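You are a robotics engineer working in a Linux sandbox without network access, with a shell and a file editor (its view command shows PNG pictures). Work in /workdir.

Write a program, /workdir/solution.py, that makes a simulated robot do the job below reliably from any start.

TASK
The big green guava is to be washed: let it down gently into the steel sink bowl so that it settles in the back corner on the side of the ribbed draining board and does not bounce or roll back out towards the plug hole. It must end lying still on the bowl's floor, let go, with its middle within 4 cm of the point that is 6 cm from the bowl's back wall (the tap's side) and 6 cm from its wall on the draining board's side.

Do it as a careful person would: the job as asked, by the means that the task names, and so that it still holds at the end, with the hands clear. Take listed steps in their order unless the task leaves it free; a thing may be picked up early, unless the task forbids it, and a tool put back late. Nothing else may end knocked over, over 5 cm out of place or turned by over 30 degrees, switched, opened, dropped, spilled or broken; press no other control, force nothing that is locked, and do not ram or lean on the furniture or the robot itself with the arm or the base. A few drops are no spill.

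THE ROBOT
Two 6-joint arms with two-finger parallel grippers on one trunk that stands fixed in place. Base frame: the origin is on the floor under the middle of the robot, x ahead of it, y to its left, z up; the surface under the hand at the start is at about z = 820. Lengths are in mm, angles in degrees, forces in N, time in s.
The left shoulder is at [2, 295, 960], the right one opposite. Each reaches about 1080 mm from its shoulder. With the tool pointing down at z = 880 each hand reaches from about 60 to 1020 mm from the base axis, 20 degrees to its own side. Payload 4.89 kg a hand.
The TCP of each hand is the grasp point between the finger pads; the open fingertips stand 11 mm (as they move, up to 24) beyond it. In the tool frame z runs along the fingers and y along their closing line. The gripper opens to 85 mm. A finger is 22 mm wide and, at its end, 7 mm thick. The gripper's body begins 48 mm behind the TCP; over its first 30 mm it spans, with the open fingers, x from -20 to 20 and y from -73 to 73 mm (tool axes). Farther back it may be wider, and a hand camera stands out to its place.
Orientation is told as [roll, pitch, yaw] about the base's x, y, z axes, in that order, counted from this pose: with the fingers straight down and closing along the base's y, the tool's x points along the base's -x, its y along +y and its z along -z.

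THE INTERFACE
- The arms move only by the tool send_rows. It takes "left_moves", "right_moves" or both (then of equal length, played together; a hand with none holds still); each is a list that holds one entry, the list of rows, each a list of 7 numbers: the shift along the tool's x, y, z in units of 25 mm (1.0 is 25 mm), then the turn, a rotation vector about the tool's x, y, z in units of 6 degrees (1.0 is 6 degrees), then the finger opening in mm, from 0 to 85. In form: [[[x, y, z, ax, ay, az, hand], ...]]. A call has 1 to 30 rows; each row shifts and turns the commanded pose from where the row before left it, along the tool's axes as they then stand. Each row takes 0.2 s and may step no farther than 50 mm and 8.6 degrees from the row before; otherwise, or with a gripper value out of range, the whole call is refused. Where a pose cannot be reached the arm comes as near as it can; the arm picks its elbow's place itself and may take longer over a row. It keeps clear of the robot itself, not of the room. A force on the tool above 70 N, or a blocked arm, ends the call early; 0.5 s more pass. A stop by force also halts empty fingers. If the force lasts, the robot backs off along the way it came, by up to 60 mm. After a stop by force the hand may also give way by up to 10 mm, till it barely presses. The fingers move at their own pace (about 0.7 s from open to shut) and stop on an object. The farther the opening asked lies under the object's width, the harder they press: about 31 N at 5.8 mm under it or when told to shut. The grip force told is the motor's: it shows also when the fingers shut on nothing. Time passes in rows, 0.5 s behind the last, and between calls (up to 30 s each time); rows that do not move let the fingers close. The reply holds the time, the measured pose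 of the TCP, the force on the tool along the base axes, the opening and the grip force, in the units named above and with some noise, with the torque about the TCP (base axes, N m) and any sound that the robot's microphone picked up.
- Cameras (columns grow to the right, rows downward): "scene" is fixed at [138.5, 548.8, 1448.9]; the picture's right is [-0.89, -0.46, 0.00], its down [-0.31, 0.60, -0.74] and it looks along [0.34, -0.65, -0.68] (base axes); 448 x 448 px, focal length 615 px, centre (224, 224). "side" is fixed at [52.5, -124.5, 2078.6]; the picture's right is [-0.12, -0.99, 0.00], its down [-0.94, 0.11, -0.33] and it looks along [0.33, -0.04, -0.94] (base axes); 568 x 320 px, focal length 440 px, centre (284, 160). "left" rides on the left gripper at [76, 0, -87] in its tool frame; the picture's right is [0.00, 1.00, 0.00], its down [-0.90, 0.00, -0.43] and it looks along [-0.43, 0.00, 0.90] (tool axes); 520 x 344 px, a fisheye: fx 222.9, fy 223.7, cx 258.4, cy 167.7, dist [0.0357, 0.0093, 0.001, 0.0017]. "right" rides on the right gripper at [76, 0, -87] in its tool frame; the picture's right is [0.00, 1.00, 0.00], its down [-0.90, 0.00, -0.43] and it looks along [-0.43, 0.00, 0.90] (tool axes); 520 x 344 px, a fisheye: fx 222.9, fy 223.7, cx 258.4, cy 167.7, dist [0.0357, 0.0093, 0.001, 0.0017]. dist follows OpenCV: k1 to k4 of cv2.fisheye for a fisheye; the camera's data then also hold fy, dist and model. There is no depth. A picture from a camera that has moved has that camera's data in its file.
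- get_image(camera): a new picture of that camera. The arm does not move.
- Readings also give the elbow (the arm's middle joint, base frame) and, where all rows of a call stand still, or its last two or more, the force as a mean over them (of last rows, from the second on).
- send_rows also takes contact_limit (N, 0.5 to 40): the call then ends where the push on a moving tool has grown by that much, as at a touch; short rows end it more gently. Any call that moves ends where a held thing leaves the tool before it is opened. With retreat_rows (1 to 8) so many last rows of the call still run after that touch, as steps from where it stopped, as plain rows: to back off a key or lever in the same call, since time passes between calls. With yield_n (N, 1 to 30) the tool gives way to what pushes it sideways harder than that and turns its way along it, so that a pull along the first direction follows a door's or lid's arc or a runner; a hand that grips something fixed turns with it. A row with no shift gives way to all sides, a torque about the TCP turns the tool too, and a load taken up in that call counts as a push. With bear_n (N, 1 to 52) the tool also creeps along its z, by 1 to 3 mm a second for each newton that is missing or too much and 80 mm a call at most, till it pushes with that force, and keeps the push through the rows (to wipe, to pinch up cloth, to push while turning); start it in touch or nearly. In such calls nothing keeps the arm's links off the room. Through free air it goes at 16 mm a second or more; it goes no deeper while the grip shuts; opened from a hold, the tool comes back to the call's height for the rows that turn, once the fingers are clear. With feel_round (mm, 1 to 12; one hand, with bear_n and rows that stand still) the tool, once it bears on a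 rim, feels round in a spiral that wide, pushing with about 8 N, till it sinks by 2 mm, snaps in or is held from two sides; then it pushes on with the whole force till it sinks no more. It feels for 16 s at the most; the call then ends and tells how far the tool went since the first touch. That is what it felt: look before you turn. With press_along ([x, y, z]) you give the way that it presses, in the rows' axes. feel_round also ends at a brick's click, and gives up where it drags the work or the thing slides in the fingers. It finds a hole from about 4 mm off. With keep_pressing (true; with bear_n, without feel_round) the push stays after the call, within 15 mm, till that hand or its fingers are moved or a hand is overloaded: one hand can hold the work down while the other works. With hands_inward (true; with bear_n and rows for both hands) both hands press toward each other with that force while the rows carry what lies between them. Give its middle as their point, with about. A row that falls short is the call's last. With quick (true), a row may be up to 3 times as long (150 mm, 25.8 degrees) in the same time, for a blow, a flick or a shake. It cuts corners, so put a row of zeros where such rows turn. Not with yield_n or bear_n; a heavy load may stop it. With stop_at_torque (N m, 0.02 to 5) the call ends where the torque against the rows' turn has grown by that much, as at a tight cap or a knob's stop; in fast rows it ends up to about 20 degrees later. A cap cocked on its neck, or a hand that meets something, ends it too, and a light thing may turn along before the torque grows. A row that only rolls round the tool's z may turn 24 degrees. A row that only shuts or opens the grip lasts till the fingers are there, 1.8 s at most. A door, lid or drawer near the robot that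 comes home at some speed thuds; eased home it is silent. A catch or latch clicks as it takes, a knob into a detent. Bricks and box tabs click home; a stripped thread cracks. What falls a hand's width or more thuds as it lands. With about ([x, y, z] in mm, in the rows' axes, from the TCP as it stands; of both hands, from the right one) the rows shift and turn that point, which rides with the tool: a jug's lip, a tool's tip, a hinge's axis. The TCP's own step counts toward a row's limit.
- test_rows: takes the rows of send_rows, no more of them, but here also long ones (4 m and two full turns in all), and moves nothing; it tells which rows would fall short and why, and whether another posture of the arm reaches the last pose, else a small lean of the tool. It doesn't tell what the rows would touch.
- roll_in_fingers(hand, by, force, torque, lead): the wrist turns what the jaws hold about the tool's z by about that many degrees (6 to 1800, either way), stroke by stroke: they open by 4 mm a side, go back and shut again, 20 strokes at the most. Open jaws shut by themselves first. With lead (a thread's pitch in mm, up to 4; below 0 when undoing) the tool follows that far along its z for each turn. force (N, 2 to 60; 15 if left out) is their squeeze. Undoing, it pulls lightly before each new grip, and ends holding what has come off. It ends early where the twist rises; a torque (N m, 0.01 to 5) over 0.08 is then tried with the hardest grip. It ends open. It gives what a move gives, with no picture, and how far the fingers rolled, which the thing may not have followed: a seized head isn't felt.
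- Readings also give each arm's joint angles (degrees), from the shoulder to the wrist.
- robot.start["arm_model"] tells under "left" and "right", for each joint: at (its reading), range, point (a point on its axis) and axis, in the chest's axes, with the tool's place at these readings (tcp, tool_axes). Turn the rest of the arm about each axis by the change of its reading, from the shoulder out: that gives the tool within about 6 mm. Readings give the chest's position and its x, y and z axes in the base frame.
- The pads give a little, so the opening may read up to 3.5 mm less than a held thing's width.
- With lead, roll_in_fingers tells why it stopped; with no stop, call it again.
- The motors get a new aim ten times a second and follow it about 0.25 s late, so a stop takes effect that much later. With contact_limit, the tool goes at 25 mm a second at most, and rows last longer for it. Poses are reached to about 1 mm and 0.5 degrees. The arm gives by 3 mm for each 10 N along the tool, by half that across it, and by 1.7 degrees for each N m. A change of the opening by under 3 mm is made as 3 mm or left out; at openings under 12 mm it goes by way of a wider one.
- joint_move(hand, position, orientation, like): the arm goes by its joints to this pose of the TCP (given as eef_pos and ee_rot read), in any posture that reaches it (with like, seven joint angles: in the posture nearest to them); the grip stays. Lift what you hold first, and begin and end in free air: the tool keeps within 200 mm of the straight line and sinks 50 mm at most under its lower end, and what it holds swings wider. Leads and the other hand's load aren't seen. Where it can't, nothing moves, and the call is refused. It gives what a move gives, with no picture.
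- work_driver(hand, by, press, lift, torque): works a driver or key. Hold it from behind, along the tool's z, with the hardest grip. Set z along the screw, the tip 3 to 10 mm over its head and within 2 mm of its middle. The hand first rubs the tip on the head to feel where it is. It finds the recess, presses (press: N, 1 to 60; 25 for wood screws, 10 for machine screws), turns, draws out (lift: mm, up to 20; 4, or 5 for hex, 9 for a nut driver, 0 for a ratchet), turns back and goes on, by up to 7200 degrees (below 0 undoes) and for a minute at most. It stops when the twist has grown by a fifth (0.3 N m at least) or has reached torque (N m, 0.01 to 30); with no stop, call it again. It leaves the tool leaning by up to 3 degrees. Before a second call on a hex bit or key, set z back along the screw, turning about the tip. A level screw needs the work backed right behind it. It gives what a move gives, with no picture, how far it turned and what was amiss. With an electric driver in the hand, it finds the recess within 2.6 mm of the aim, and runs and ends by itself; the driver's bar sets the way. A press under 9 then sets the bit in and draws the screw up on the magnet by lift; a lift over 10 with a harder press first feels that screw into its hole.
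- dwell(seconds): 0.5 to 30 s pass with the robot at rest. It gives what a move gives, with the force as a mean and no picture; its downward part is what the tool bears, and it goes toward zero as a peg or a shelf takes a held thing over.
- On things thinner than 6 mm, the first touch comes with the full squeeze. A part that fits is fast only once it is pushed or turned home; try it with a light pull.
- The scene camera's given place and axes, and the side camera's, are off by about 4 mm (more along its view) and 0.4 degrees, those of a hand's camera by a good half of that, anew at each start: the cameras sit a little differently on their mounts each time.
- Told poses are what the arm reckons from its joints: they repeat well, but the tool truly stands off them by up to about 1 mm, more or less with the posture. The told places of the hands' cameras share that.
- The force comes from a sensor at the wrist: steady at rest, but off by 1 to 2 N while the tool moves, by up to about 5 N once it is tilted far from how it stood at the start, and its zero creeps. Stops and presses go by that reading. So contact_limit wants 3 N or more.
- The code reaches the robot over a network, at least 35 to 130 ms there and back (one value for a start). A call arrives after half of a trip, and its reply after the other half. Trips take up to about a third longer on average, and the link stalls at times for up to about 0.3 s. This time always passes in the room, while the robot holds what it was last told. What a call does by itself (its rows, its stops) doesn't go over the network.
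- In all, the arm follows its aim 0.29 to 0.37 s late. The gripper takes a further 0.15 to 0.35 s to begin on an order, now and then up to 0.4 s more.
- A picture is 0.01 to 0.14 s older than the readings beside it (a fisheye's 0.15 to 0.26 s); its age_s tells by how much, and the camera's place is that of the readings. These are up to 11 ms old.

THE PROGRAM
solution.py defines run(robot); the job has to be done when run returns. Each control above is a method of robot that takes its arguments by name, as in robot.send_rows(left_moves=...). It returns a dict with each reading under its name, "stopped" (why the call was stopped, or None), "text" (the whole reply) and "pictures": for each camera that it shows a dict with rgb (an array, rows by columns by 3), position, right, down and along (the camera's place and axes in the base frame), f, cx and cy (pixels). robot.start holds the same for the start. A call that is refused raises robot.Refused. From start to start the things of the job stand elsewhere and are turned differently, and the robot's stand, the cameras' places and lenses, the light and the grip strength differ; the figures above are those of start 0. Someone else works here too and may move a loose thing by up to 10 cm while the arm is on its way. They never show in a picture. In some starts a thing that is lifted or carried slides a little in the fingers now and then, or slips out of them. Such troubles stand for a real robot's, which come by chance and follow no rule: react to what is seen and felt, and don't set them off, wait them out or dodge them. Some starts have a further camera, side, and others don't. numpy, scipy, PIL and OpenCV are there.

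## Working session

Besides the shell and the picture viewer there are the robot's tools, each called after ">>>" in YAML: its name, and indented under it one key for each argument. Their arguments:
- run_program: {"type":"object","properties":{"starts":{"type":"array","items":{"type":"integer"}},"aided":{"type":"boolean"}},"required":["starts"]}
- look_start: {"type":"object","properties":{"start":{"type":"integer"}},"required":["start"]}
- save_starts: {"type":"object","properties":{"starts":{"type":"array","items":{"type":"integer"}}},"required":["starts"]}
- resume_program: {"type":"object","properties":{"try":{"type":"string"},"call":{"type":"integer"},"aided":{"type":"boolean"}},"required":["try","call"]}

Start 0 reads:
time: 0.0
left_eef_pos: [467.3, 82.3, 1081.2]
left_ee_rot: [0.0, 0.0, 0.1]
left_ft_force: [0.0, 0.0, 0.0]
left_torque: [0.0, 0.0, 0.0]
left_grip_width: 85.3
left_gripper_force: 0.0
left_joint angles: [25.0, 3.3, 0.0, 95.6, 99.0, 90.0, 25.1]
left_elbow: [79.0, 403.1, 1384.0]
right_eef_pos: [631.8, -458.4, 1072.9]
right_ee_rot: [0.0, 0.0, 0.0]
right_ft_force: [0.0, 0.0, 0.0]
right_torque: [0.0, 0.0, 0.0]
right_grip_width: 85.3
right_gripper_force: 0.0
right_joint angles: [-17.4, 9.5, 0.0, 89.9, 99.5, 90.0, -17.4]
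right_elbow: [129.1, -434.0, 1379.1]
chest position: [-0.1, -0.1, 960.0]
chest axes: [[1.0, 0.0004, 0.0], [-0.0004, 1.0, 0.0], [0.0, 0.0, 1.0]]
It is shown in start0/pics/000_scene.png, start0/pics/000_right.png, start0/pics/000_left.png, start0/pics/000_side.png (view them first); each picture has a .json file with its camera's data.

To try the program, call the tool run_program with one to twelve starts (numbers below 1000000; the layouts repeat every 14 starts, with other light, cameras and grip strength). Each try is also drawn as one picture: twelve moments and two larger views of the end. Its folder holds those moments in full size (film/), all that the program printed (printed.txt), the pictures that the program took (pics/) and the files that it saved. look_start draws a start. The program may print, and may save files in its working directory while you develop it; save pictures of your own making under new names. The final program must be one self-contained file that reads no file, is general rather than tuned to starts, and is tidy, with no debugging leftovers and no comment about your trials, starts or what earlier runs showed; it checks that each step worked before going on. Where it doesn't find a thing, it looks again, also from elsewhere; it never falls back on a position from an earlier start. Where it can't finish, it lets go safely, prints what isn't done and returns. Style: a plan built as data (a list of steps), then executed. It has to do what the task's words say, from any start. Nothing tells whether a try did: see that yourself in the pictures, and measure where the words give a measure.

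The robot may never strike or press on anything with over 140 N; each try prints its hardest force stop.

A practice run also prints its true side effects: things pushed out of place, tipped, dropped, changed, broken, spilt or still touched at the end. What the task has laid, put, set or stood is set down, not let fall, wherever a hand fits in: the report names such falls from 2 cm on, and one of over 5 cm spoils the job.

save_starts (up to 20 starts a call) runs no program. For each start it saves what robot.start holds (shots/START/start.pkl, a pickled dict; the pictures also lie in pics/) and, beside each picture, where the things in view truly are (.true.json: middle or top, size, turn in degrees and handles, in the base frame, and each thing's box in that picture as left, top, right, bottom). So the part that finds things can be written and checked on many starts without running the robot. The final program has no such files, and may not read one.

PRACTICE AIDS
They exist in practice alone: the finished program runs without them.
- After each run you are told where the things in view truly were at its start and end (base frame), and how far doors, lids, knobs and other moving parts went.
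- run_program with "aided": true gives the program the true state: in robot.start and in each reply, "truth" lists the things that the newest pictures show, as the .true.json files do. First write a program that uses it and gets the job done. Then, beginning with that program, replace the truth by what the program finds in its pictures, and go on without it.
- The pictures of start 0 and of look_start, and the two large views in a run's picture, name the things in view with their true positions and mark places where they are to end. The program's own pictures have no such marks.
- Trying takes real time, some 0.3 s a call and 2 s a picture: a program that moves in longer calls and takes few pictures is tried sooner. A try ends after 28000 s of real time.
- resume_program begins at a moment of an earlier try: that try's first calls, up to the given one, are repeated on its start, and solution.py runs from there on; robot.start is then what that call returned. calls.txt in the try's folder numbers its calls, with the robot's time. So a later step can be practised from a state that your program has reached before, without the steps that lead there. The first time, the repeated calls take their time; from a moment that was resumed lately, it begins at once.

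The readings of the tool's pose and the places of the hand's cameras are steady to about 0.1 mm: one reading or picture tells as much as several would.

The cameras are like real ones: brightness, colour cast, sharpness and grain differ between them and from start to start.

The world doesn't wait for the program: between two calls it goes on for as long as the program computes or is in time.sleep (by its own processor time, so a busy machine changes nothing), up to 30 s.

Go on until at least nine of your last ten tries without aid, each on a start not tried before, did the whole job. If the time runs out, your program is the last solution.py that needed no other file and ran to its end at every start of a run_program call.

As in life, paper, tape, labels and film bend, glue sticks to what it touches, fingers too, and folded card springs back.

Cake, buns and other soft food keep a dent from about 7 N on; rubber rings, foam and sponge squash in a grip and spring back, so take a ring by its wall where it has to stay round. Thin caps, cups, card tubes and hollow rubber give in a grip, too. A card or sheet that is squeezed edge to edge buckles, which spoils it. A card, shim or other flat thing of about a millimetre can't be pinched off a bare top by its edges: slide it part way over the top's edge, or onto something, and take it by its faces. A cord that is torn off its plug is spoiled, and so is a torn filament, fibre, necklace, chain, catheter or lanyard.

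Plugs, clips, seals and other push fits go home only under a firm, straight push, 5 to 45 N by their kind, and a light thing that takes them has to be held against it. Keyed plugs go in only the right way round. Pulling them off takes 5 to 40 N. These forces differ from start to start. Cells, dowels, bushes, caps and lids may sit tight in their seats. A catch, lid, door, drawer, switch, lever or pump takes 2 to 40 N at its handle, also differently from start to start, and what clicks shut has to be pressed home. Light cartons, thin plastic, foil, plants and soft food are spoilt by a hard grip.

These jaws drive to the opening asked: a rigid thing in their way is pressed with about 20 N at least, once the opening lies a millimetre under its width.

```bash
cd /workdir; ls -laR . | head -50; cat start0/pics/*.json
```

```text
.:
total 16
drwxr-xr-x  4 agent agent 4096 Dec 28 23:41 .
drwxr-xr-x 22 root  root  4096 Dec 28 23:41 ..
drwxr-xr-x  2 agent agent 4096 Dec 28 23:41 pics
drwxr-xr-x  3 agent agent 4096 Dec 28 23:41 start0

./pics:
total 8
drwxr-xr-x 2 agent agent 4096 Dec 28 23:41 .
drwxr-xr-x 4 agent agent 4096 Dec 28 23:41 ..

./start0:
total 12
drwxr-xr-x 3 agent agent 4096 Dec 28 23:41 .
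drwxr-xr-x 4 agent agent 4096 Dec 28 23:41 ..
drwxr-xr-x 2 agent agent 4096 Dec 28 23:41 pics

./start0/pics:
total 1276
drwxr-xr-x 2 agent agent   4096 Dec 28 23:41 .
drwxr-xr-x 3 agent agent   4096 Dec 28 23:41 ..
-rw-r--r-- 1 agent agent    267 Jan  1  1970 000_left.json
-rw-r--r-- 1 agent agent 313739 Jan  1  1970 000_left.png
-rw-r--r-- 1 agent agent    267 Jan  1  1970 000_right.json
-rw-r--r-- 1 agent agent 298882 Jan  1  1970 000_right.png
-rw-r--r-- 1 agent agent    194 Jan  1  1970 000_scene.json
-rw-r--r-- 1 agent agent 330314 Jan  1  1970 000_scene.png
-rw-r--r-- 1 agent agent    195 Jan  1  1970 000_side.json
-rw-r--r-- 1 agent agent 333952 Jan  1  1970 000_side.png
{"position": [392.1, 82.8, 1167.7], "right": [-0.0007, 1.0, -0.0007], "down": [0.9026, 0.001, 0.4304], "along": [0.4304, -0.0003, -0.9026], "f": 222.9, "cx": 258.4, "cy": 167.7, "fy": 223.7, "dist": [0.0357, 0.0093, 0.001, 0.0017], "model": "fisheye", "age_s": 0.201}{"position": [556.3, -458.4, 1159.9], "right": [0.0004, 1.0, -0.0006], "down": [0.9024, -0.0, 0.4309], "along": [0.4309, -0.0007, -0.9024], "f": 222.9, "cx": 258.4, "cy": 167.7, "fy": 223.7, "dist": [0.0357, 0.0093, 0.001, 0.0017], "model": "fisheye", "age_s": 0.196}{"position": [138.5, 548.8, 1448.9], "right": [-0.8885, -0.459, 0.0], "down": [-0.311, 0.602, -0.7354], "along": [0.3375, -0.6534, -0.6776], "f": 615.4, "cx": 224.0, "cy": 224.0, "age_s": 0.049}{"position": [52.5, -124.5, 2078.6], "right": [-0.1186, -0.9929, 0.0], "down": [-0.9365, 0.1119, -0.3323], "along": [0.33, -0.0394, -0.9432], "f": 439.6, "cx": 284.0, "cy": 160.0, "age_s": 0.046}
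```

View /workdir/start0/pics/000_scene.png

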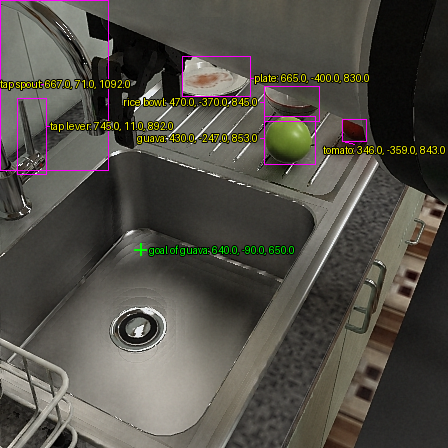

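View /workdir/start0/pics/000_right.png

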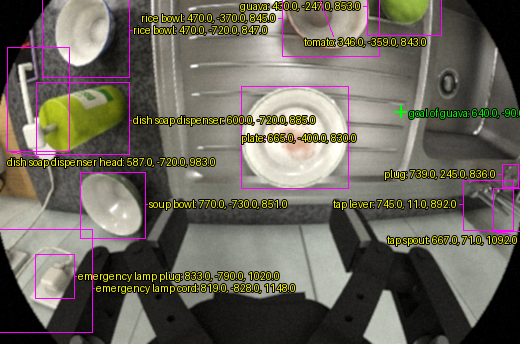

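View /workdir/start0/pics/000_left.png

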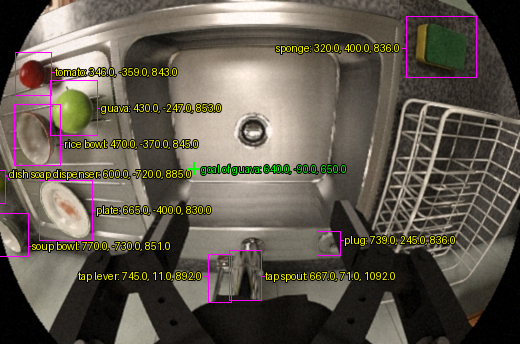

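View /workdir/start0/pics/000_side.png

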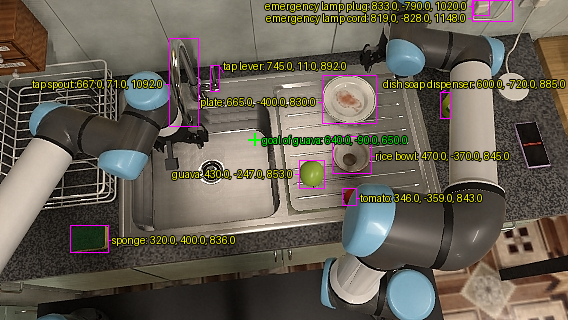

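>>> save_starts:
  starts: [0,1,2,3,4,5,6,7,8,9,10,11,12,13]

```text
shots/0: start.pkl, pics/000_scene.true.json, pics/000_right.true.json, pics/000_left.true.json, pics/000_side.true.json
shots/1: start.pkl, pics/000_scene.true.json, pics/000_right.true.json, pics/000_left.true.json, pics/000_side.true.json
shots/2: start.pkl, pics/000_scene.true.json, pics/000_right.true.json, pics/000_left.true.json, pics/000_side.true.json
shots/3: start.pkl, pics/000_scene.true.json, pics/000_right.true.json, pics/000_left.true.json, pics/000_side.true.json
shots/4: start.pkl, pics/000_scene.true.json, pics/000_right.true.json, pics/000_left.true.json, pics/000_side.true.json
shots/5: start.pkl, pics/000_scene.true.json, pics/000_right.true.json, pics/000_left.true.json, pics/000_side.true.json
shots/6: start.pkl, pics/000_scene.true.json, pics/000_right.true.json, pics/000_left.true.json, pics/000_side.true.json
shots/7: start.pkl, pics/000_scene.true.json, pics/000_right.true.json, pics/000_left.true.json, pics/000_side.true.json
shots/8: start.pkl, pics/000_scene.true.json, pics/000_right.true.json, pics/000_left.true.json, pics/000_side.true.json
shots/9: start.pkl, pics/000_scene.true.json, pics/000_right.true.json, pics/000_left.true.json, pics/000_side.true.json
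shots/10: start.pkl, pics/000_scene.true.json, pics/000_right.true.json, pics/000_left.true.json, pics/000_side.true.json
shots/11: start.pkl, pics/000_scene.true.json, pics/000_right.true.json, pics/000_left.true.json, pics/000_side.true.json
shots/12: start.pkl, pics/000_scene.true.json, pics/000_right.true.json, pics/000_left.true.json, pics/000_side.true.json
shots/13: start.pkl, pics/000_scene.true.json, pics/000_right.true.json, pics/000_left.true.json, pics/000_side.true.json
```

```bash
cd /workdir; ls -R shots | head -40; nproc; python3 -c "import cv2, scipy, numpy; print(cv2.__version__, scipy.__version__, numpy.__version__)"; python3 -V; pip list 2>/dev/null
```

```text
shots:
0
1
10
11
12
13
2
3
4
5
6
7
8
9

shots/0:
pics
start.pkl

shots/0/pics:
000_left.json
000_left.png
000_left.true.json
000_right.json
000_right.png
000_right.true.json
000_scene.json
000_scene.png
000_scene.true.json
000_side.json
000_side.png
000_side.true.json

shots/1:
pics
start.pkl

shots/1/pics:
000_left.json
2
4.12.0 1.16.1 2.3.5
Python 3.13.15
```

```bash
cd /workdir; cat shots/0/pics/000_left.true.json; echo; python3 -c "
import pickle
s=pickle.load(open('shots/0/start.pkl','rb'))
for k,v in s.items():
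    if k!='pictures': print(k, v)
print({k:{a:(b.shape if a=='rgb' else b) for a,b in v.items()} for k,v in s['pictures'].items()})
"
python3 -c "
import pickle,json,glob
for i in range(14):
    s=pickle.load(open(f'shots/{i}/start.pkl','rb'))
    print(i, s['left_eef_pos'], s['left_ee_rot'], s['right_eef_pos'], s['right_ee_rot'], s['chest position'], s['chest axes'][0], {k:(v['rgb'].shape, round(v['f'])) for k,v in s['pictures'].items()})
"

```

```text
{"time_s": 0.0, "things": [{"name": "guava", "centre": [430.0, -247.0, 853.0], "size": [79.0, 72.0, 69.0], "yaw": 179.0, "tilt": 0, "foot_top_z": [818.0, 887.0], "box": [50, 80, 97, 135]}, {"name": "sink bowl inside", "top": [510.0, 71.0, 650.0], "size": [405.0, 346.0], "yaw": -90.0}, {"name": "tap spout", "centre": [667.0, 71.0, 1092.0], "handles": [[555.0, 71.0, 1055.0]], "moves": "turns", "axis": [0.0, 0.0, 1.0], "pivot": [745.0, 71.0, 912.0], "now": 0.0, "shut_open": [0.0, 60.0], "box": [229, 250, 261, 300]}, {"name": "plate", "centre": [665.0, -400.0, 830.0], "size": [170.0, 170.0, 24.0], "yaw": 90.0, "tilt": 0, "foot_top_z": [818.0, 842.0], "box": [39, 180, 92, 240]}, {"name": "dish soap dispenser head", "centre": [587.0, -720.0, 983.0], "handles": [[600.0, -720.0, 992.0]], "moves": "slides", "axis": [0.0, 0.0, -1.0], "now": -0.0, "shut_open": [0.0, 18.0]}, {"name": "rice bowl", "centre": [470.0, -370.0, 845.0], "size": [112.0, 107.0, 53.0], "yaw": 90.0, "tilt": 0, "foot_top_z": [818.0, 871.0], "box": [14, 104, 60, 165]}, {"name": "dish soap dispenser", "centre": [600.0, -720.0, 885.0], "size": [72.0, 72.0, 130.0], "yaw": -90.0, "tilt": 0, "foot_top_z": [820.0, 950.0], "box": [-12, 170, 5, 203]}, {"name": "tap lever", "centre": [745.0, 11.0, 892.0], "handles": [[745.0, 6.0, 958.0]], "moves": "turns", "axis": [0.0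, -1.0, 0.0], "pivot": [745.0, 25.0, 872.0], "now": 0.0, "shut_open": [0.0, 40.0], "box": [208, 254, 231, 302]}, {"name": "soup bowl", "centre": [770.0, -730.0, 851.0], "size": [136.0, 129.0, 61.0], "yaw": 90.0, "tilt": 0, "foot_top_z": [820.0, 881.0], "box": [-9, 213, 28, 256]}, {"name": "rice bowl", "centre": [470.0, -720.0, 847.0], "size": [112.0, 107.0, 53.0], "yaw": 90.0, "tilt": 0, "foot_top_z": [820.0, 873.0]}, {"name": "tomato", "centre": [346.0, -359.0, 843.0], "size": [59.0, 57.0, 49.0], "yaw": 90.0, "tilt": 0, "foot_top_z": [818.0, 867.0], "box": [15, 52, 51, 95]}, {"name": "emergency lamp plug", "centre": [833.0, -790.0, 1020.0], "size": [34.0, 36.0, 43.0], "yaw": -90.0, "tilt": 90, "foot_top_z": [1002.0, 1038.0]}, {"name": "plug", "centre": [739.0, 245.0, 836.0], "size": [68.0, 68.0, 27.0], "yaw": -90.0, "tilt": 0, "foot_top_z": [822.0, 849.0], "handles": [[739.0, 245.0, 845.0]], "box": [317, 231, 340, 255]}, {"name": "emergency lamp cord", "centre": [819.0, -828.0, 1148.0], "corners": [[814.0, -865.0, 1016.0], [814.0, -865.0, 1016.0], [823.0, -783.0, 977.0], [823.0, -783.0, 977.0]], "top_z": 1400.0}, {"name": "sponge", "centre": [320.0, 400.0, 836.0], "corners": [[290.0, 445.0, 823.0], [290.0, 355.0, 823.0], [350.0, 355.0, 823.0], [350.0, 445.0, 849.0]], "top_z": 852.0, "box": [406, 16, 476, 77]}]}
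stopped None
text time: 0.0
left_eef_pos: [467.3, 82.3, 1081.2]
left_ee_rot: [0.0, 0.0, 0.1]
left_ft_force: [0.0, 0.0, 0.0]
left_torque: [0.0, 0.0, 0.0]
left_grip_width: 85.3
left_gripper_force: 0.0
left_joint angles: [25.0, 3.3, 0.0, 95.6, 99.0, 90.0, 25.1]
left_elbow: [79.0, 403.1, 1384.0]
right_eef_pos: [631.8, -458.4, 1072.9]
right_ee_rot: [0.0, 0.0, 0.0]
right_ft_force: [0.0, 0.0, 0.0]
right_torque: [0.0, 0.0, 0.0]
right_grip_width: 85.3
right_gripper_force: 0.0
right_joint angles: [-17.4, 9.5, 0.0, 89.9, 99.5, 90.0, -17.4]
right_elbow: [129.1, -434.0, 1379.1]
chest position: [-0.1, -0.1, 960.0]
chest axes: [[1.0, 0.0004, 0.0], [-0.0004, 1.0, 0.0], [0.0, 0.0, 1.0]]
time 0.0
left_eef_pos [467.3, 82.3, 1081.2]
left_ee_rot [0.0, 0.0, 0.1]
left_ft_force [0.0, 0.0, 0.0]
left_torque [0.0, 0.0, 0.0]
left_grip_width 85.3
left_gripper_force 0.0
left_joint angles [25.0, 3.3, 0.0, 95.6, 99.0, 90.0, 25.1]
left_elbow [79.0, 403.1, 1384.0]
right_eef_pos [631.8, -458.4, 1072.9]
right_ee_rot [0.0, 0.0, 0.0]
right_ft_force [0.0, 0.0, 0.0]
right_torque [0.0, 0.0, 0.0]
right_grip_width 85.3
right_gripper_force 0.0
right_joint angles [-17.4, 9.5, 0.0, 89.9, 99.5, 90.0, -17.4]
right_elbow [129.1, -434.0, 1379.1]
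chest position [-0.1, -0.1, 960.0]
chest axes [[1.0, 0.0004, 0.0], [-0.0004, 1.0, 0.0], [0.0, 0.0, 1.0]]
arm_model {'left': {'at': [25.03, 3.34, 0.0, 95.63, 98.99, 90.0, 25.06], 'range': [[-170.0, 170.0], [-95.0, 112.0], [0.0, 0.0], [2.0, 164.0], [-66.0, 273.0], [-170.0, 170.0], [-175.0, 175.0]], 'point': [[60.0, 420.0, 0.0], [1.6, 295.0, 0.0], [1.6, 295.0, 0.0], [79.5, 403.2, 424.3], [430.3, 239.4, 363.2], [376.6, 124.3, 363.2], [467.2, 82.0, 263.2]], 'axis': [[0.0, 0.0, -1.0], [0.423, 0.9061, 0.0], [0.0, 0.0, 0.0], [0.423, 0.9061, 0.0], [-0.423, -0.9061, 0.0], [0.9061, -0.423, 0.0003], [-0.0003, 0.0001, 1.0]], 'slides': [False, False, False, False, False, False, False], 'tcp': [467.3, 82.0, 121.1], 'tool_axes': [[-1.0, -0.0005, -0.0003], [-0.0005, 1.0, -0.0001], [0.0003, -0.0001, -1.0]]}, 'right': {'at': [-17.41, 9.52, 0.0, 89.92, 99.47, 89.98, -17.37], 'range': [[-170.0, 170.0], [-95.0, 112.0], [0.0, 0.0], [2.0, 164.0], [-66.0, 273.0], [-170.0, 170.0], [-175.0, 175.0]], 'point': [[60.0, -420.0, 0.0], [101.3, -288.3, 0.0], [101.3, -288.3, 0.0], [129.2, -434.4, 419.1], [498.2, -550.0, 354.9], [536.1, -428.9, 354.9], [631.6, -458.8, 254.9]], 'axis': [[0.0, 0.0, 1.0], [0.2992, 0.9542, 0.0], [0.0, 0.0, 0.0], [0.2992, 0.9542, 0.0], [-0.2992, -0.9542, 0.0], [-0.9542, 0.2992, -0.0005], [0.0006, 0.0001, -1.0]], 'slides': [False, False, False, False, False, False, False], 'tcp': [631.7, -458.7, 112.9], 'tool_axes': [[-1.0, 0.0007, -0.0006], [0.0007, 1.0, 0.0001], [0.0006, 0.0001, -1.0]]}}
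{'scene': {'position': array([ 138.5,  548.8, 1448.9]), 'right': array([-0.8885, -0.459 ,  0.    ]), 'down': array([-0.311 ,  0.602 , -0.7354]), 'along': array([ 0.3375, -0.6534, -0.6776]), 'f': 615.4, 'cx': 224.0, 'cy': 224.0, 'age_s': 0.049, 'rgb': (448, 448, 3)}, 'right': {'position': array([ 556.3, -458.4, 1159.9]), 'right': array([ 4.e-04,  1.e+00, -6.e-04]), 'down': array([ 0.9024, -0.    ,  0.4309]), 'along': array([ 4.309e-01, -7.000e-04, -9.024e-01]), 'f': 222.9, 'cx': 258.4, 'cy': 167.7, 'fy': 223.7, 'dist': array([0.0357, 0.0093, 0.001 , 0.0017]), 'model': 'fisheye', 'age_s': 0.196, 'rgb': (344, 520, 3)}, 'left': {'position': array([ 392.1,   82.8, 1167.7]), 'right': array([-7.e-04,  1.e+00, -7.e-04]), 'down': array([0.9026, 0.001 , 0.4304]), 'along': array([ 4.304e-01, -3.000e-04, -9.026e-01]), 'f': 222.9, 'cx': 258.4, 'cy': 167.7, 'fy': 223.7, 'dist': array([0.0357, 0.0093, 0.001 , 0.0017]), 'model': 'fisheye', 'age_s': 0.201, 'rgb': (344, 520, 3)}, 'side': {'position': array([  52.5, -124.5, 2078.6]), 'right': array([-0.1186, -0.9929,  0.    ]), 'down': array([-0.9365,  0.1119, -0.3323]), 'along': array([ 0.33  , -0.0394, -0.9432]), 'f': 439.6, 'cx': 284.0, 'cy': 160.0, 'age_s': 0.046, 'rgb': (320, 568, 3)}}
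0 [467.3, 82.3, 1081.2] [0.0, 0.0, 0.1] [631.8, -458.4, 1072.9] [0.0, 0.0, 0.0] [-0.1, -0.1, 960.0] [1.0, 0.0004, 0.0] {'scene': ((448, 448, 3), 615), 'right': ((344, 520, 3), 223), 'left': ((344, 520, 3), 223), 'side': ((320, 568, 3), 440)}
1 [472.7, 45.1, 1108.9] [-0.1, -0.2, 0.0] [570.0, -506.7, 1068.0] [0.0, 0.0, 0.0] [-0.1, 0.0, 960.2] [1.0, 0.0004, 0.0] {'scene': ((448, 448, 3), 615), 'right': ((344, 520, 3), 223), 'left': ((344, 520, 3), 223), 'side': ((320, 568, 3), 421)}
2 [473.1, 25.3, 1107.6] [0.0, 0.1, 0.0] [489.5, -569.4, 1055.2] [0.0, 0.0, 0.0] [0.1, 0.0, 960.0] [1.0, 0.0004, 0.0] {'scene': ((448, 448, 3), 587), 'right': ((344, 520, 3), 223), 'left': ((344, 520, 3), 223), 'side': ((320, 568, 3), 440)}
3 [473.9, 23.5, 1108.4] [0.0, -0.1, 0.1] [498.4, -468.2, 1103.5] [-0.1, -0.1, 0.0] [0.1, 0.1, 959.9] [1.0, 0.0004, 0.0] {'scene': ((448, 448, 3), 565), 'right': ((344, 520, 3), 223), 'left': ((344, 520, 3), 223), 'side': ((320, 568, 3), 440)}
4 [472.5, 48.7, 1109.0] [-0.1, -0.2, 0.0] [651.9, -396.1, 1093.9] [0.0, 0.0, 0.0] [-0.1, 0.0, 960.0] [1.0, 0.0, 0.0] {'scene': ((448, 448, 3), 615), 'right': ((344, 520, 3), 223), 'left': ((344, 520, 3), 223), 'side': ((320, 568, 3), 337)}
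5 [473.9, 16.6, 1108.3] [0.0, 0.0, 0.0] [526.1, -451.2, 1062.3] [0.0, 0.0, 0.0] [0.0, 0.2, 959.9] [1.0, 0.0004, 0.0] {'scene': ((448, 448, 3), 571), 'right': ((344, 520, 3), 223), 'left': ((344, 520, 3), 223), 'side': ((320, 568, 3), 440)}
6 [473.5, 25.6, 1108.5] [0.0, -0.1, 0.0] [450.4, -497.7, 1071.9] [0.0, -0.1, 0.1] [-0.1, -0.0, 960.0] [1.0, 0.0004, 0.0] {'scene': ((448, 448, 3), 615), 'right': ((344, 520, 3), 223), 'left': ((344, 520, 3), 223), 'side': ((320, 568, 3), 440)}
7 [474.6, 15.6, 1106.1] [0.0, 0.0, 0.1] [563.2, -469.5, 1023.3] [0.0, 0.0, 0.0] [-0.1, 0.1, 959.8] [1.0, 0.0004, 0.0] {'scene': ((448, 448, 3), 615), 'right': ((344, 520, 3), 223), 'left': ((344, 520, 3), 223), 'side': ((320, 568, 3), 440)}
8 [552.5, 93.4, 1094.3] [0.0, 0.0, 0.1] [541.1, -354.8, 1078.0] [0.0, 0.1, -0.1] [-0.2, -0.1, 960.1] [1.0, 0.0004, 0.0] {'scene': ((448, 448, 3), 575), 'right': ((344, 520, 3), 223), 'left': ((344, 520, 3), 223), 'side': ((320, 568, 3), 413)}
9 [553.6, 84.3, 1069.5] [0.0, 0.0, 0.0] [559.3, -451.5, 1085.6] [0.1, 0.0, 0.0] [-0.2, -0.1, 959.9] [1.0, 0.0004, 0.0] {'scene': ((448, 448, 3), 615), 'right': ((344, 520, 3), 223), 'left': ((344, 520, 3), 223), 'side': ((320, 568, 3), 440)}
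10 [552.0, 94.1, 1068.0] [0.0, 0.0, -0.1] [556.8, -369.8, 1002.9] [0.0, 0.0, 0.0] [-0.4, -0.0, 960.0] [1.0, 0.0, 0.0] {'scene': ((448, 448, 3), 599), 'right': ((344, 520, 3), 223), 'left': ((344, 520, 3), 223), 'side': ((320, 568, 3), 440)}
11 [473.5, 28.7, 1107.9] [0.0, 0.0, 0.0] [500.5, -376.1, 1089.1] [-0.2, -0.1, 0.1] [0.0, -0.1, 960.1] [1.0, 0.0004, 0.0] {'scene': ((448, 448, 3), 588), 'right': ((344, 520, 3), 223), 'left': ((344, 520, 3), 223), 'side': ((320, 568, 3), 321)}
12 [472.1, 49.5, 1030.4] [0.0, 0.0, 0.1] [484.1, -359.4, 1035.7] [0.0, 0.0, 0.0] [-0.2, 0.0, 959.9] [1.0, 0.0004, 0.0] {'scene': ((448, 448, 3), 615), 'right': ((344, 520, 3), 223), 'left': ((344, 520, 3), 223), 'side': ((320, 568, 3), 440)}
13 [474.1, -6.1, 1107.9] [0.0, 0.0, 0.0] [543.5, -482.6, 1075.8] [0.0, -0.1, 0.0] [0.1, -0.2, 960.0] [1.0, 0.0004, 0.0] {'scene': ((448, 448, 3), 591), 'right': ((344, 520, 3), 223), 'left': ((344, 520, 3), 223), 'side': ((320, 568, 3), 440)}
```

```bash
cd /workdir; cat > sheet.py <<'E'
import pickle,json,glob,sys,numpy as np,cv2
for cam,cols in (('left',3),('right',3),('scene',4),('side',3)):
    ims=[]
    for i in range(14):
        s=pickle.load(open(f'shots/{i}/start.pkl','rb'))
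        im=s['pictures'][cam]['rgb'][:,:,::-1].copy()
        cv2.putText(im,str(i),(5,20),0,0.7,(0,255,255),2)
        ims.append(im)
    while len(ims)%cols: ims.append(ims[0]*0)
    cv2.imwrite(f'sheet_{cam}.png',np.vstack([np.hstack(ims[k:k+cols]) for k in range(0,len(ims),cols)]))
for i in range(14):
    T={}
    for f in glob.glob(f'shots/{i}/pics/*.true.json'):
        for t in json.load(open(f))['things']:
            T[(t['name'],tuple(t.get('centre',t.get('top'))))]=t
    print('---',i)
    for (n,c),t in sorted(T.items()):
        if abs(c[1])<650 and 'lamp' not in n: print('  ',n,c,t.get('size'),t.get('yaw'),t.get('handles',''),t.get('pivot',''),t.get('now',''))
E
python3 sheet.py
```

```text
--- 0
   guava (430.0, -247.0, 853.0) [79.0, 72.0, 69.0] 179.0   
   plate (665.0, -400.0, 830.0) [170.0, 170.0, 24.0] 90.0   
   plug (739.0, 245.0, 836.0) [68.0, 68.0, 27.0] -90.0 [[739.0, 245.0, 845.0]]  
   rice bowl (470.0, -370.0, 845.0) [112.0, 107.0, 53.0] 90.0   
   sink bowl inside (510.0, 71.0, 650.0) [405.0, 346.0] -90.0   
   sponge (320.0, 400.0, 836.0) None None   
   tap lever (745.0, 11.0, 892.0) None None [[745.0, 6.0, 958.0]] [745.0, 25.0, 872.0] 0.0
   tap spout (667.0, 71.0, 1092.0) None None [[555.0, 71.0, 1055.0]] [745.0, 71.0, 912.0] 0.0
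   tomato (346.0, -359.0, 843.0) [59.0, 57.0, 49.0] 90.0   
--- 1
   guava (417.0, -248.0, 853.0) [79.0, 72.0, 69.0] 1.0   
   plate (665.0, -400.0, 830.0) [170.0, 170.0, 24.0] 90.0   
   plug (739.0, 245.0, 836.0) [68.0, 68.0, 27.0] -90.0 [[739.0, 245.0, 845.0]]  
   rice bowl (470.0, -370.0, 845.0) [112.0, 107.0, 53.0] 90.0   
   sink bowl inside (510.0, 71.0, 650.0) [405.0, 346.0] -90.0   
   tap lever (745.0, 11.0, 892.0) None None [[745.0, 6.0, 958.0]] [745.0, 25.0, 872.0] 0.0
   tap spout (667.0, 71.0, 1092.0) None None [[555.0, 71.0, 1055.0]] [745.0, 71.0, 912.0] 0.0
   tomato (346.0, -359.0, 843.0) [59.0, 57.0, 49.0] 90.0   
--- 2
   guava (467.0, -288.0, 853.0) [79.0, 72.0, 69.0] -88.0   
   plate (665.0, -450.0, 830.0) [170.0, 170.0, 24.0] 90.0   
   plug (739.0, 195.0, 836.0) [68.0, 68.0, 27.0] -90.0 [[739.0, 195.0, 845.0]]  
   rice bowl (470.0, -420.0, 845.0) [112.0, 107.0, 53.0] 90.0   
   sink bowl inside (510.0, 21.0, 650.0) [405.0, 346.0] -90.0   
   tap lever (745.0, -39.0, 892.0) None None [[745.0, -44.0, 958.0]] [745.0, -25.0, 872.0] 0.0
   tap spout (667.0, 21.0, 1092.0) None None [[555.0, 21.0, 1055.0]] [745.0, 21.0, 912.0] 0.0
   tomato (346.0, -409.0, 843.0) [59.0, 57.0, 49.0] 90.0   
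--- 3
   guava (384.0, -311.0, 853.0) [79.0, 72.0, 69.0] 91.0   
   plate (665.0, -450.0, 830.0) [170.0, 170.0, 24.0] 90.0   
   plug (739.0, 195.0, 836.0) [68.0, 68.0, 27.0] -90.0 [[739.0, 195.0, 845.0]]  
   rice bowl (470.0, -420.0, 845.0) [112.0, 107.0, 53.0] 90.0   
   sink bowl inside (510.0, 21.0, 650.0) [405.0, 346.0] -90.0   
   tap lever (745.0, -39.0, 892.0) None None [[745.0, -44.0, 958.0]] [745.0, -25.0, 872.0] 0.0
   tap spout (667.0, 21.0, 1092.0) None None [[555.0, 21.0, 1055.0]] [745.0, 21.0, 912.0] 0.0
   tomato (346.0, -409.0, 843.0) [59.0, 57.0, 49.0] 90.0   
--- 4
   guava (374.0, -191.0, 853.0) [79.0, 72.0, 69.0] -91.0   
   plate (665.0, -350.0, 830.0) [170.0, 170.0, 24.0] 90.0   
   rice bowl (470.0, -320.0, 845.0) [112.0, 107.0, 53.0] 90.0   
   sink bowl inside (510.0, 120.0, 650.0) [405.0, 346.0] -90.0   
   tap lever (745.0, 61.0, 892.0) None None [[745.0, 55.0, 958.0]] [745.0, 74.0, 872.0] 0.0
   tap spout (667.0, 120.0, 1092.0) None None [[555.0, 120.0, 1055.0]] [745.0, 120.0, 912.0] 0.0
   tomato (345.0, -309.0, 843.0) [59.0, 57.0, 49.0] 90.0   
--- 5
   guava (569.0, -311.0, 853.0) [79.0, 72.0, 69.0] 2.0   
   plate (715.0, -450.0, 830.0) [170.0, 170.0, 24.0] 90.0   
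   rice bowl (520.0, -420.0, 845.0) [112.0, 107.0, 53.0] 90.0   
   sink bowl inside (560.0, 21.0, 650.0) [405.0, 346.0] -90.0   
   sponge (370.0, 350.0, 836.0) None None   
   tap lever (795.0, -39.0, 892.0) None None [[795.0, -44.0, 958.0]] [795.0, -25.0, 872.0] 0.0
   tap spout (717.0, 21.0, 1092.0) None None [[605.0, 21.0, 1055.0]] [795.0, 21.0, 912.0] 0.0
   tomato (396.0, -409.0, 843.0) [59.0, 57.0, 49.0] 90.0   
--- 6
   guava (506.0, -292.0, 853.0) [79.0, 72.0, 69.0] 86.0   
   plate (715.0, -450.0, 830.0) [170.0, 170.0, 24.0] 90.0   
   rice bowl (520.0, -420.0, 845.0) [112.0, 107.0, 53.0] 90.0   
   sink bowl inside (560.0, 21.0, 650.0) [405.0, 346.0] -90.0   
   sponge (370.0, 350.0, 836.0) None None   
   tap lever (795.0, -39.0, 892.0) None None [[795.0, -44.0, 958.0]] [795.0, -25.0, 872.0] 0.0
   tap spout (717.0, 21.0, 1092.0) None None [[605.0, 21.0, 1055.0]] [795.0, 21.0, 912.0] 0.0
   tomato (396.0, -409.0, 843.0) [59.0, 57.0, 49.0] 90.0   
--- 7
   guava (499.0, -259.0, 853.0) [79.0, 72.0, 69.0] -88.0   
   plate (665.0, -400.0, 830.0) [170.0, 170.0, 24.0] 90.0   
   plug (739.0, 245.0, 836.0) [68.0, 68.0, 27.0] -90.0 [[739.0, 245.0, 845.0]]  
   rice bowl (470.0, -370.0, 845.0) [112.0, 107.0, 53.0] 90.0   
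   sink bowl inside (510.0, 71.0, 650.0) [405.0, 346.0] -90.0   
   tap lever (745.0, 11.0, 892.0) None None [[745.0, 6.0, 958.0]] [745.0, 25.0, 872.0] 0.0
   tap spout (667.0, 71.0, 1092.0) None None [[555.0, 71.0, 1055.0]] [745.0, 71.0, 912.0] 0.0
   tomato (346.0, -359.0, 843.0) [59.0, 57.0, 49.0] 90.0   
--- 8
   guava (410.0, -161.0, 853.0) [79.0, 72.0, 69.0] -86.0   
   plate (715.0, -350.0, 830.0) [170.0, 170.0, 24.0] 90.0   
   plug (789.0, 295.0, 836.0) [68.0, 68.0, 27.0] -90.0 [[789.0, 295.0, 845.0]]  
   rice bowl (520.0, -320.0, 845.0) [112.0, 107.0, 53.0] 90.0   
   sink bowl inside (560.0, 121.0, 650.0) [405.0, 346.0] -90.0   
   tap lever (795.0, 61.0, 892.0) None None [[795.0, 56.0, 958.0]] [795.0, 75.0, 872.0] 0.0
   tap spout (717.0, 121.0, 1092.0) None None [[605.0, 121.0, 1055.0]] [795.0, 121.0, 912.0] 0.0
   tomato (395.0, -309.0, 843.0) [59.0, 57.0, 49.0] 90.0   
--- 9
   guava (494.0, -222.0, 853.0) [79.0, 72.0, 69.0] 85.0   
   plate (715.0, -400.0, 830.0) [170.0, 170.0, 24.0] 90.0   
   plug (789.0, 245.0, 836.0) [68.0, 68.0, 27.0] -90.0 [[789.0, 245.0, 845.0]]  
   rice bowl (520.0, -370.0, 845.0) [112.0, 107.0, 53.0] 90.0   
   sink bowl inside (560.0, 71.0, 650.0) [405.0, 346.0] -90.0   
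   sponge (370.0, 400.0, 836.0) None None   
   tap lever (795.0, 11.0, 892.0) None None [[795.0, 6.0, 958.0]] [795.0, 25.0, 872.0] 0.0
   tap spout (717.0, 71.0, 1092.0) None None [[605.0, 71.0, 1055.0]] [795.0, 71.0, 912.0] 0.0
   tomato (396.0, -359.0, 843.0) [59.0, 57.0, 49.0] 90.0   
--- 10
   guava (589.0, -150.0, 853.0) [79.0, 72.0, 69.0] 1.0   
   plate (715.0, -350.0, 830.0) [170.0, 170.0, 24.0] 90.0   
   plug (789.0, 295.0, 836.0) [68.0, 68.0, 27.0] -90.0 [[789.0, 295.0, 845.0]]  
   rice bowl (520.0, -320.0, 845.0) [112.0, 107.0, 53.0] 90.0   
   sink bowl inside (560.0, 120.0, 650.0) [405.0, 346.0] -90.0   
   tap lever (795.0, 61.0, 892.0) None None [[795.0, 55.0, 958.0]] [795.0, 74.0, 872.0] 0.0
   tap spout (717.0, 120.0, 1092.0) None None [[605.0, 120.0, 1055.0]] [795.0, 120.0, 912.0] 0.0
   tomato (395.0, -309.0, 843.0) [59.0, 57.0, 49.0] 90.0   
--- 11
   guava (363.0, -270.0, 853.0) [79.0, 72.0, 69.0] -180.0   
   plate (665.0, -400.0, 830.0) [170.0, 170.0, 24.0] 90.0   
   plug (739.0, 245.0, 836.0) [68.0, 68.0, 27.0] -90.0 [[739.0, 245.0, 845.0]]  
   rice bowl (470.0, -370.0, 845.0) [112.0, 107.0, 53.0] 90.0   
   sink bowl inside (510.0, 71.0, 650.0) [405.0, 346.0] -90.0   
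   tap lever (745.0, 11.0, 892.0) None None [[745.0, 6.0, 958.0]] [745.0, 25.0, 872.0] 0.0
   tap spout (667.0, 71.0, 1092.0) None None [[555.0, 71.0, 1055.0]] [745.0, 71.0, 912.0] 0.0
   tomato (346.0, -359.0, 843.0) [59.0, 57.0, 49.0] 90.0   
--- 12
   guava (659.0, -247.0, 853.0) [79.0, 72.0, 69.0] 178.0   
   plate (715.0, -400.0, 830.0) [170.0, 170.0, 24.0] 90.0   
   plug (789.0, 245.0, 836.0) [68.0, 68.0, 27.0] -90.0 [[789.0, 245.0, 845.0]]  
   rice bowl (520.0, -370.0, 845.0) [112.0, 107.0, 53.0] 90.0   
   sink bowl inside (560.0, 71.0, 650.0) [405.0, 346.0] -90.0   
   sponge (370.0, 400.0, 836.0) None None   
   tap lever (795.0, 11.0, 892.0) None None [[795.0, 6.0, 958.0]] [795.0, 25.0, 872.0] 0.0
   tap spout (717.0, 71.0, 1092.0) None None [[605.0, 71.0, 1055.0]] [795.0, 71.0, 912.0] 0.0
   tomato (396.0, -359.0, 843.0) [59.0, 57.0, 49.0] 90.0   
--- 13
   guava (509.0, -310.0, 853.0) [79.0, 72.0, 69.0] 3.0   
   plate (665.0, -450.0, 830.0) [170.0, 170.0, 24.0] 90.0   
   plug (739.0, 195.0, 836.0) [68.0, 68.0, 27.0] -90.0 [[739.0, 195.0, 845.0]]  
   rice bowl (470.0, -420.0, 845.0) [112.0, 107.0, 53.0] 90.0   
   sink bowl inside (510.0, 21.0, 650.0) [405.0, 346.0] -90.0   
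   tap lever (745.0, -39.0, 892.0) None None [[745.0, -44.0, 958.0]] [745.0, -25.0, 872.0] 0.0
   tap spout (667.0, 21.0, 1092.0) None None [[555.0, 21.0, 1055.0]] [745.0, 21.0, 912.0] 0.0
   tomato (346.0, -409.0, 843.0) [59.0, 57.0, 49.0] 90.0   
```

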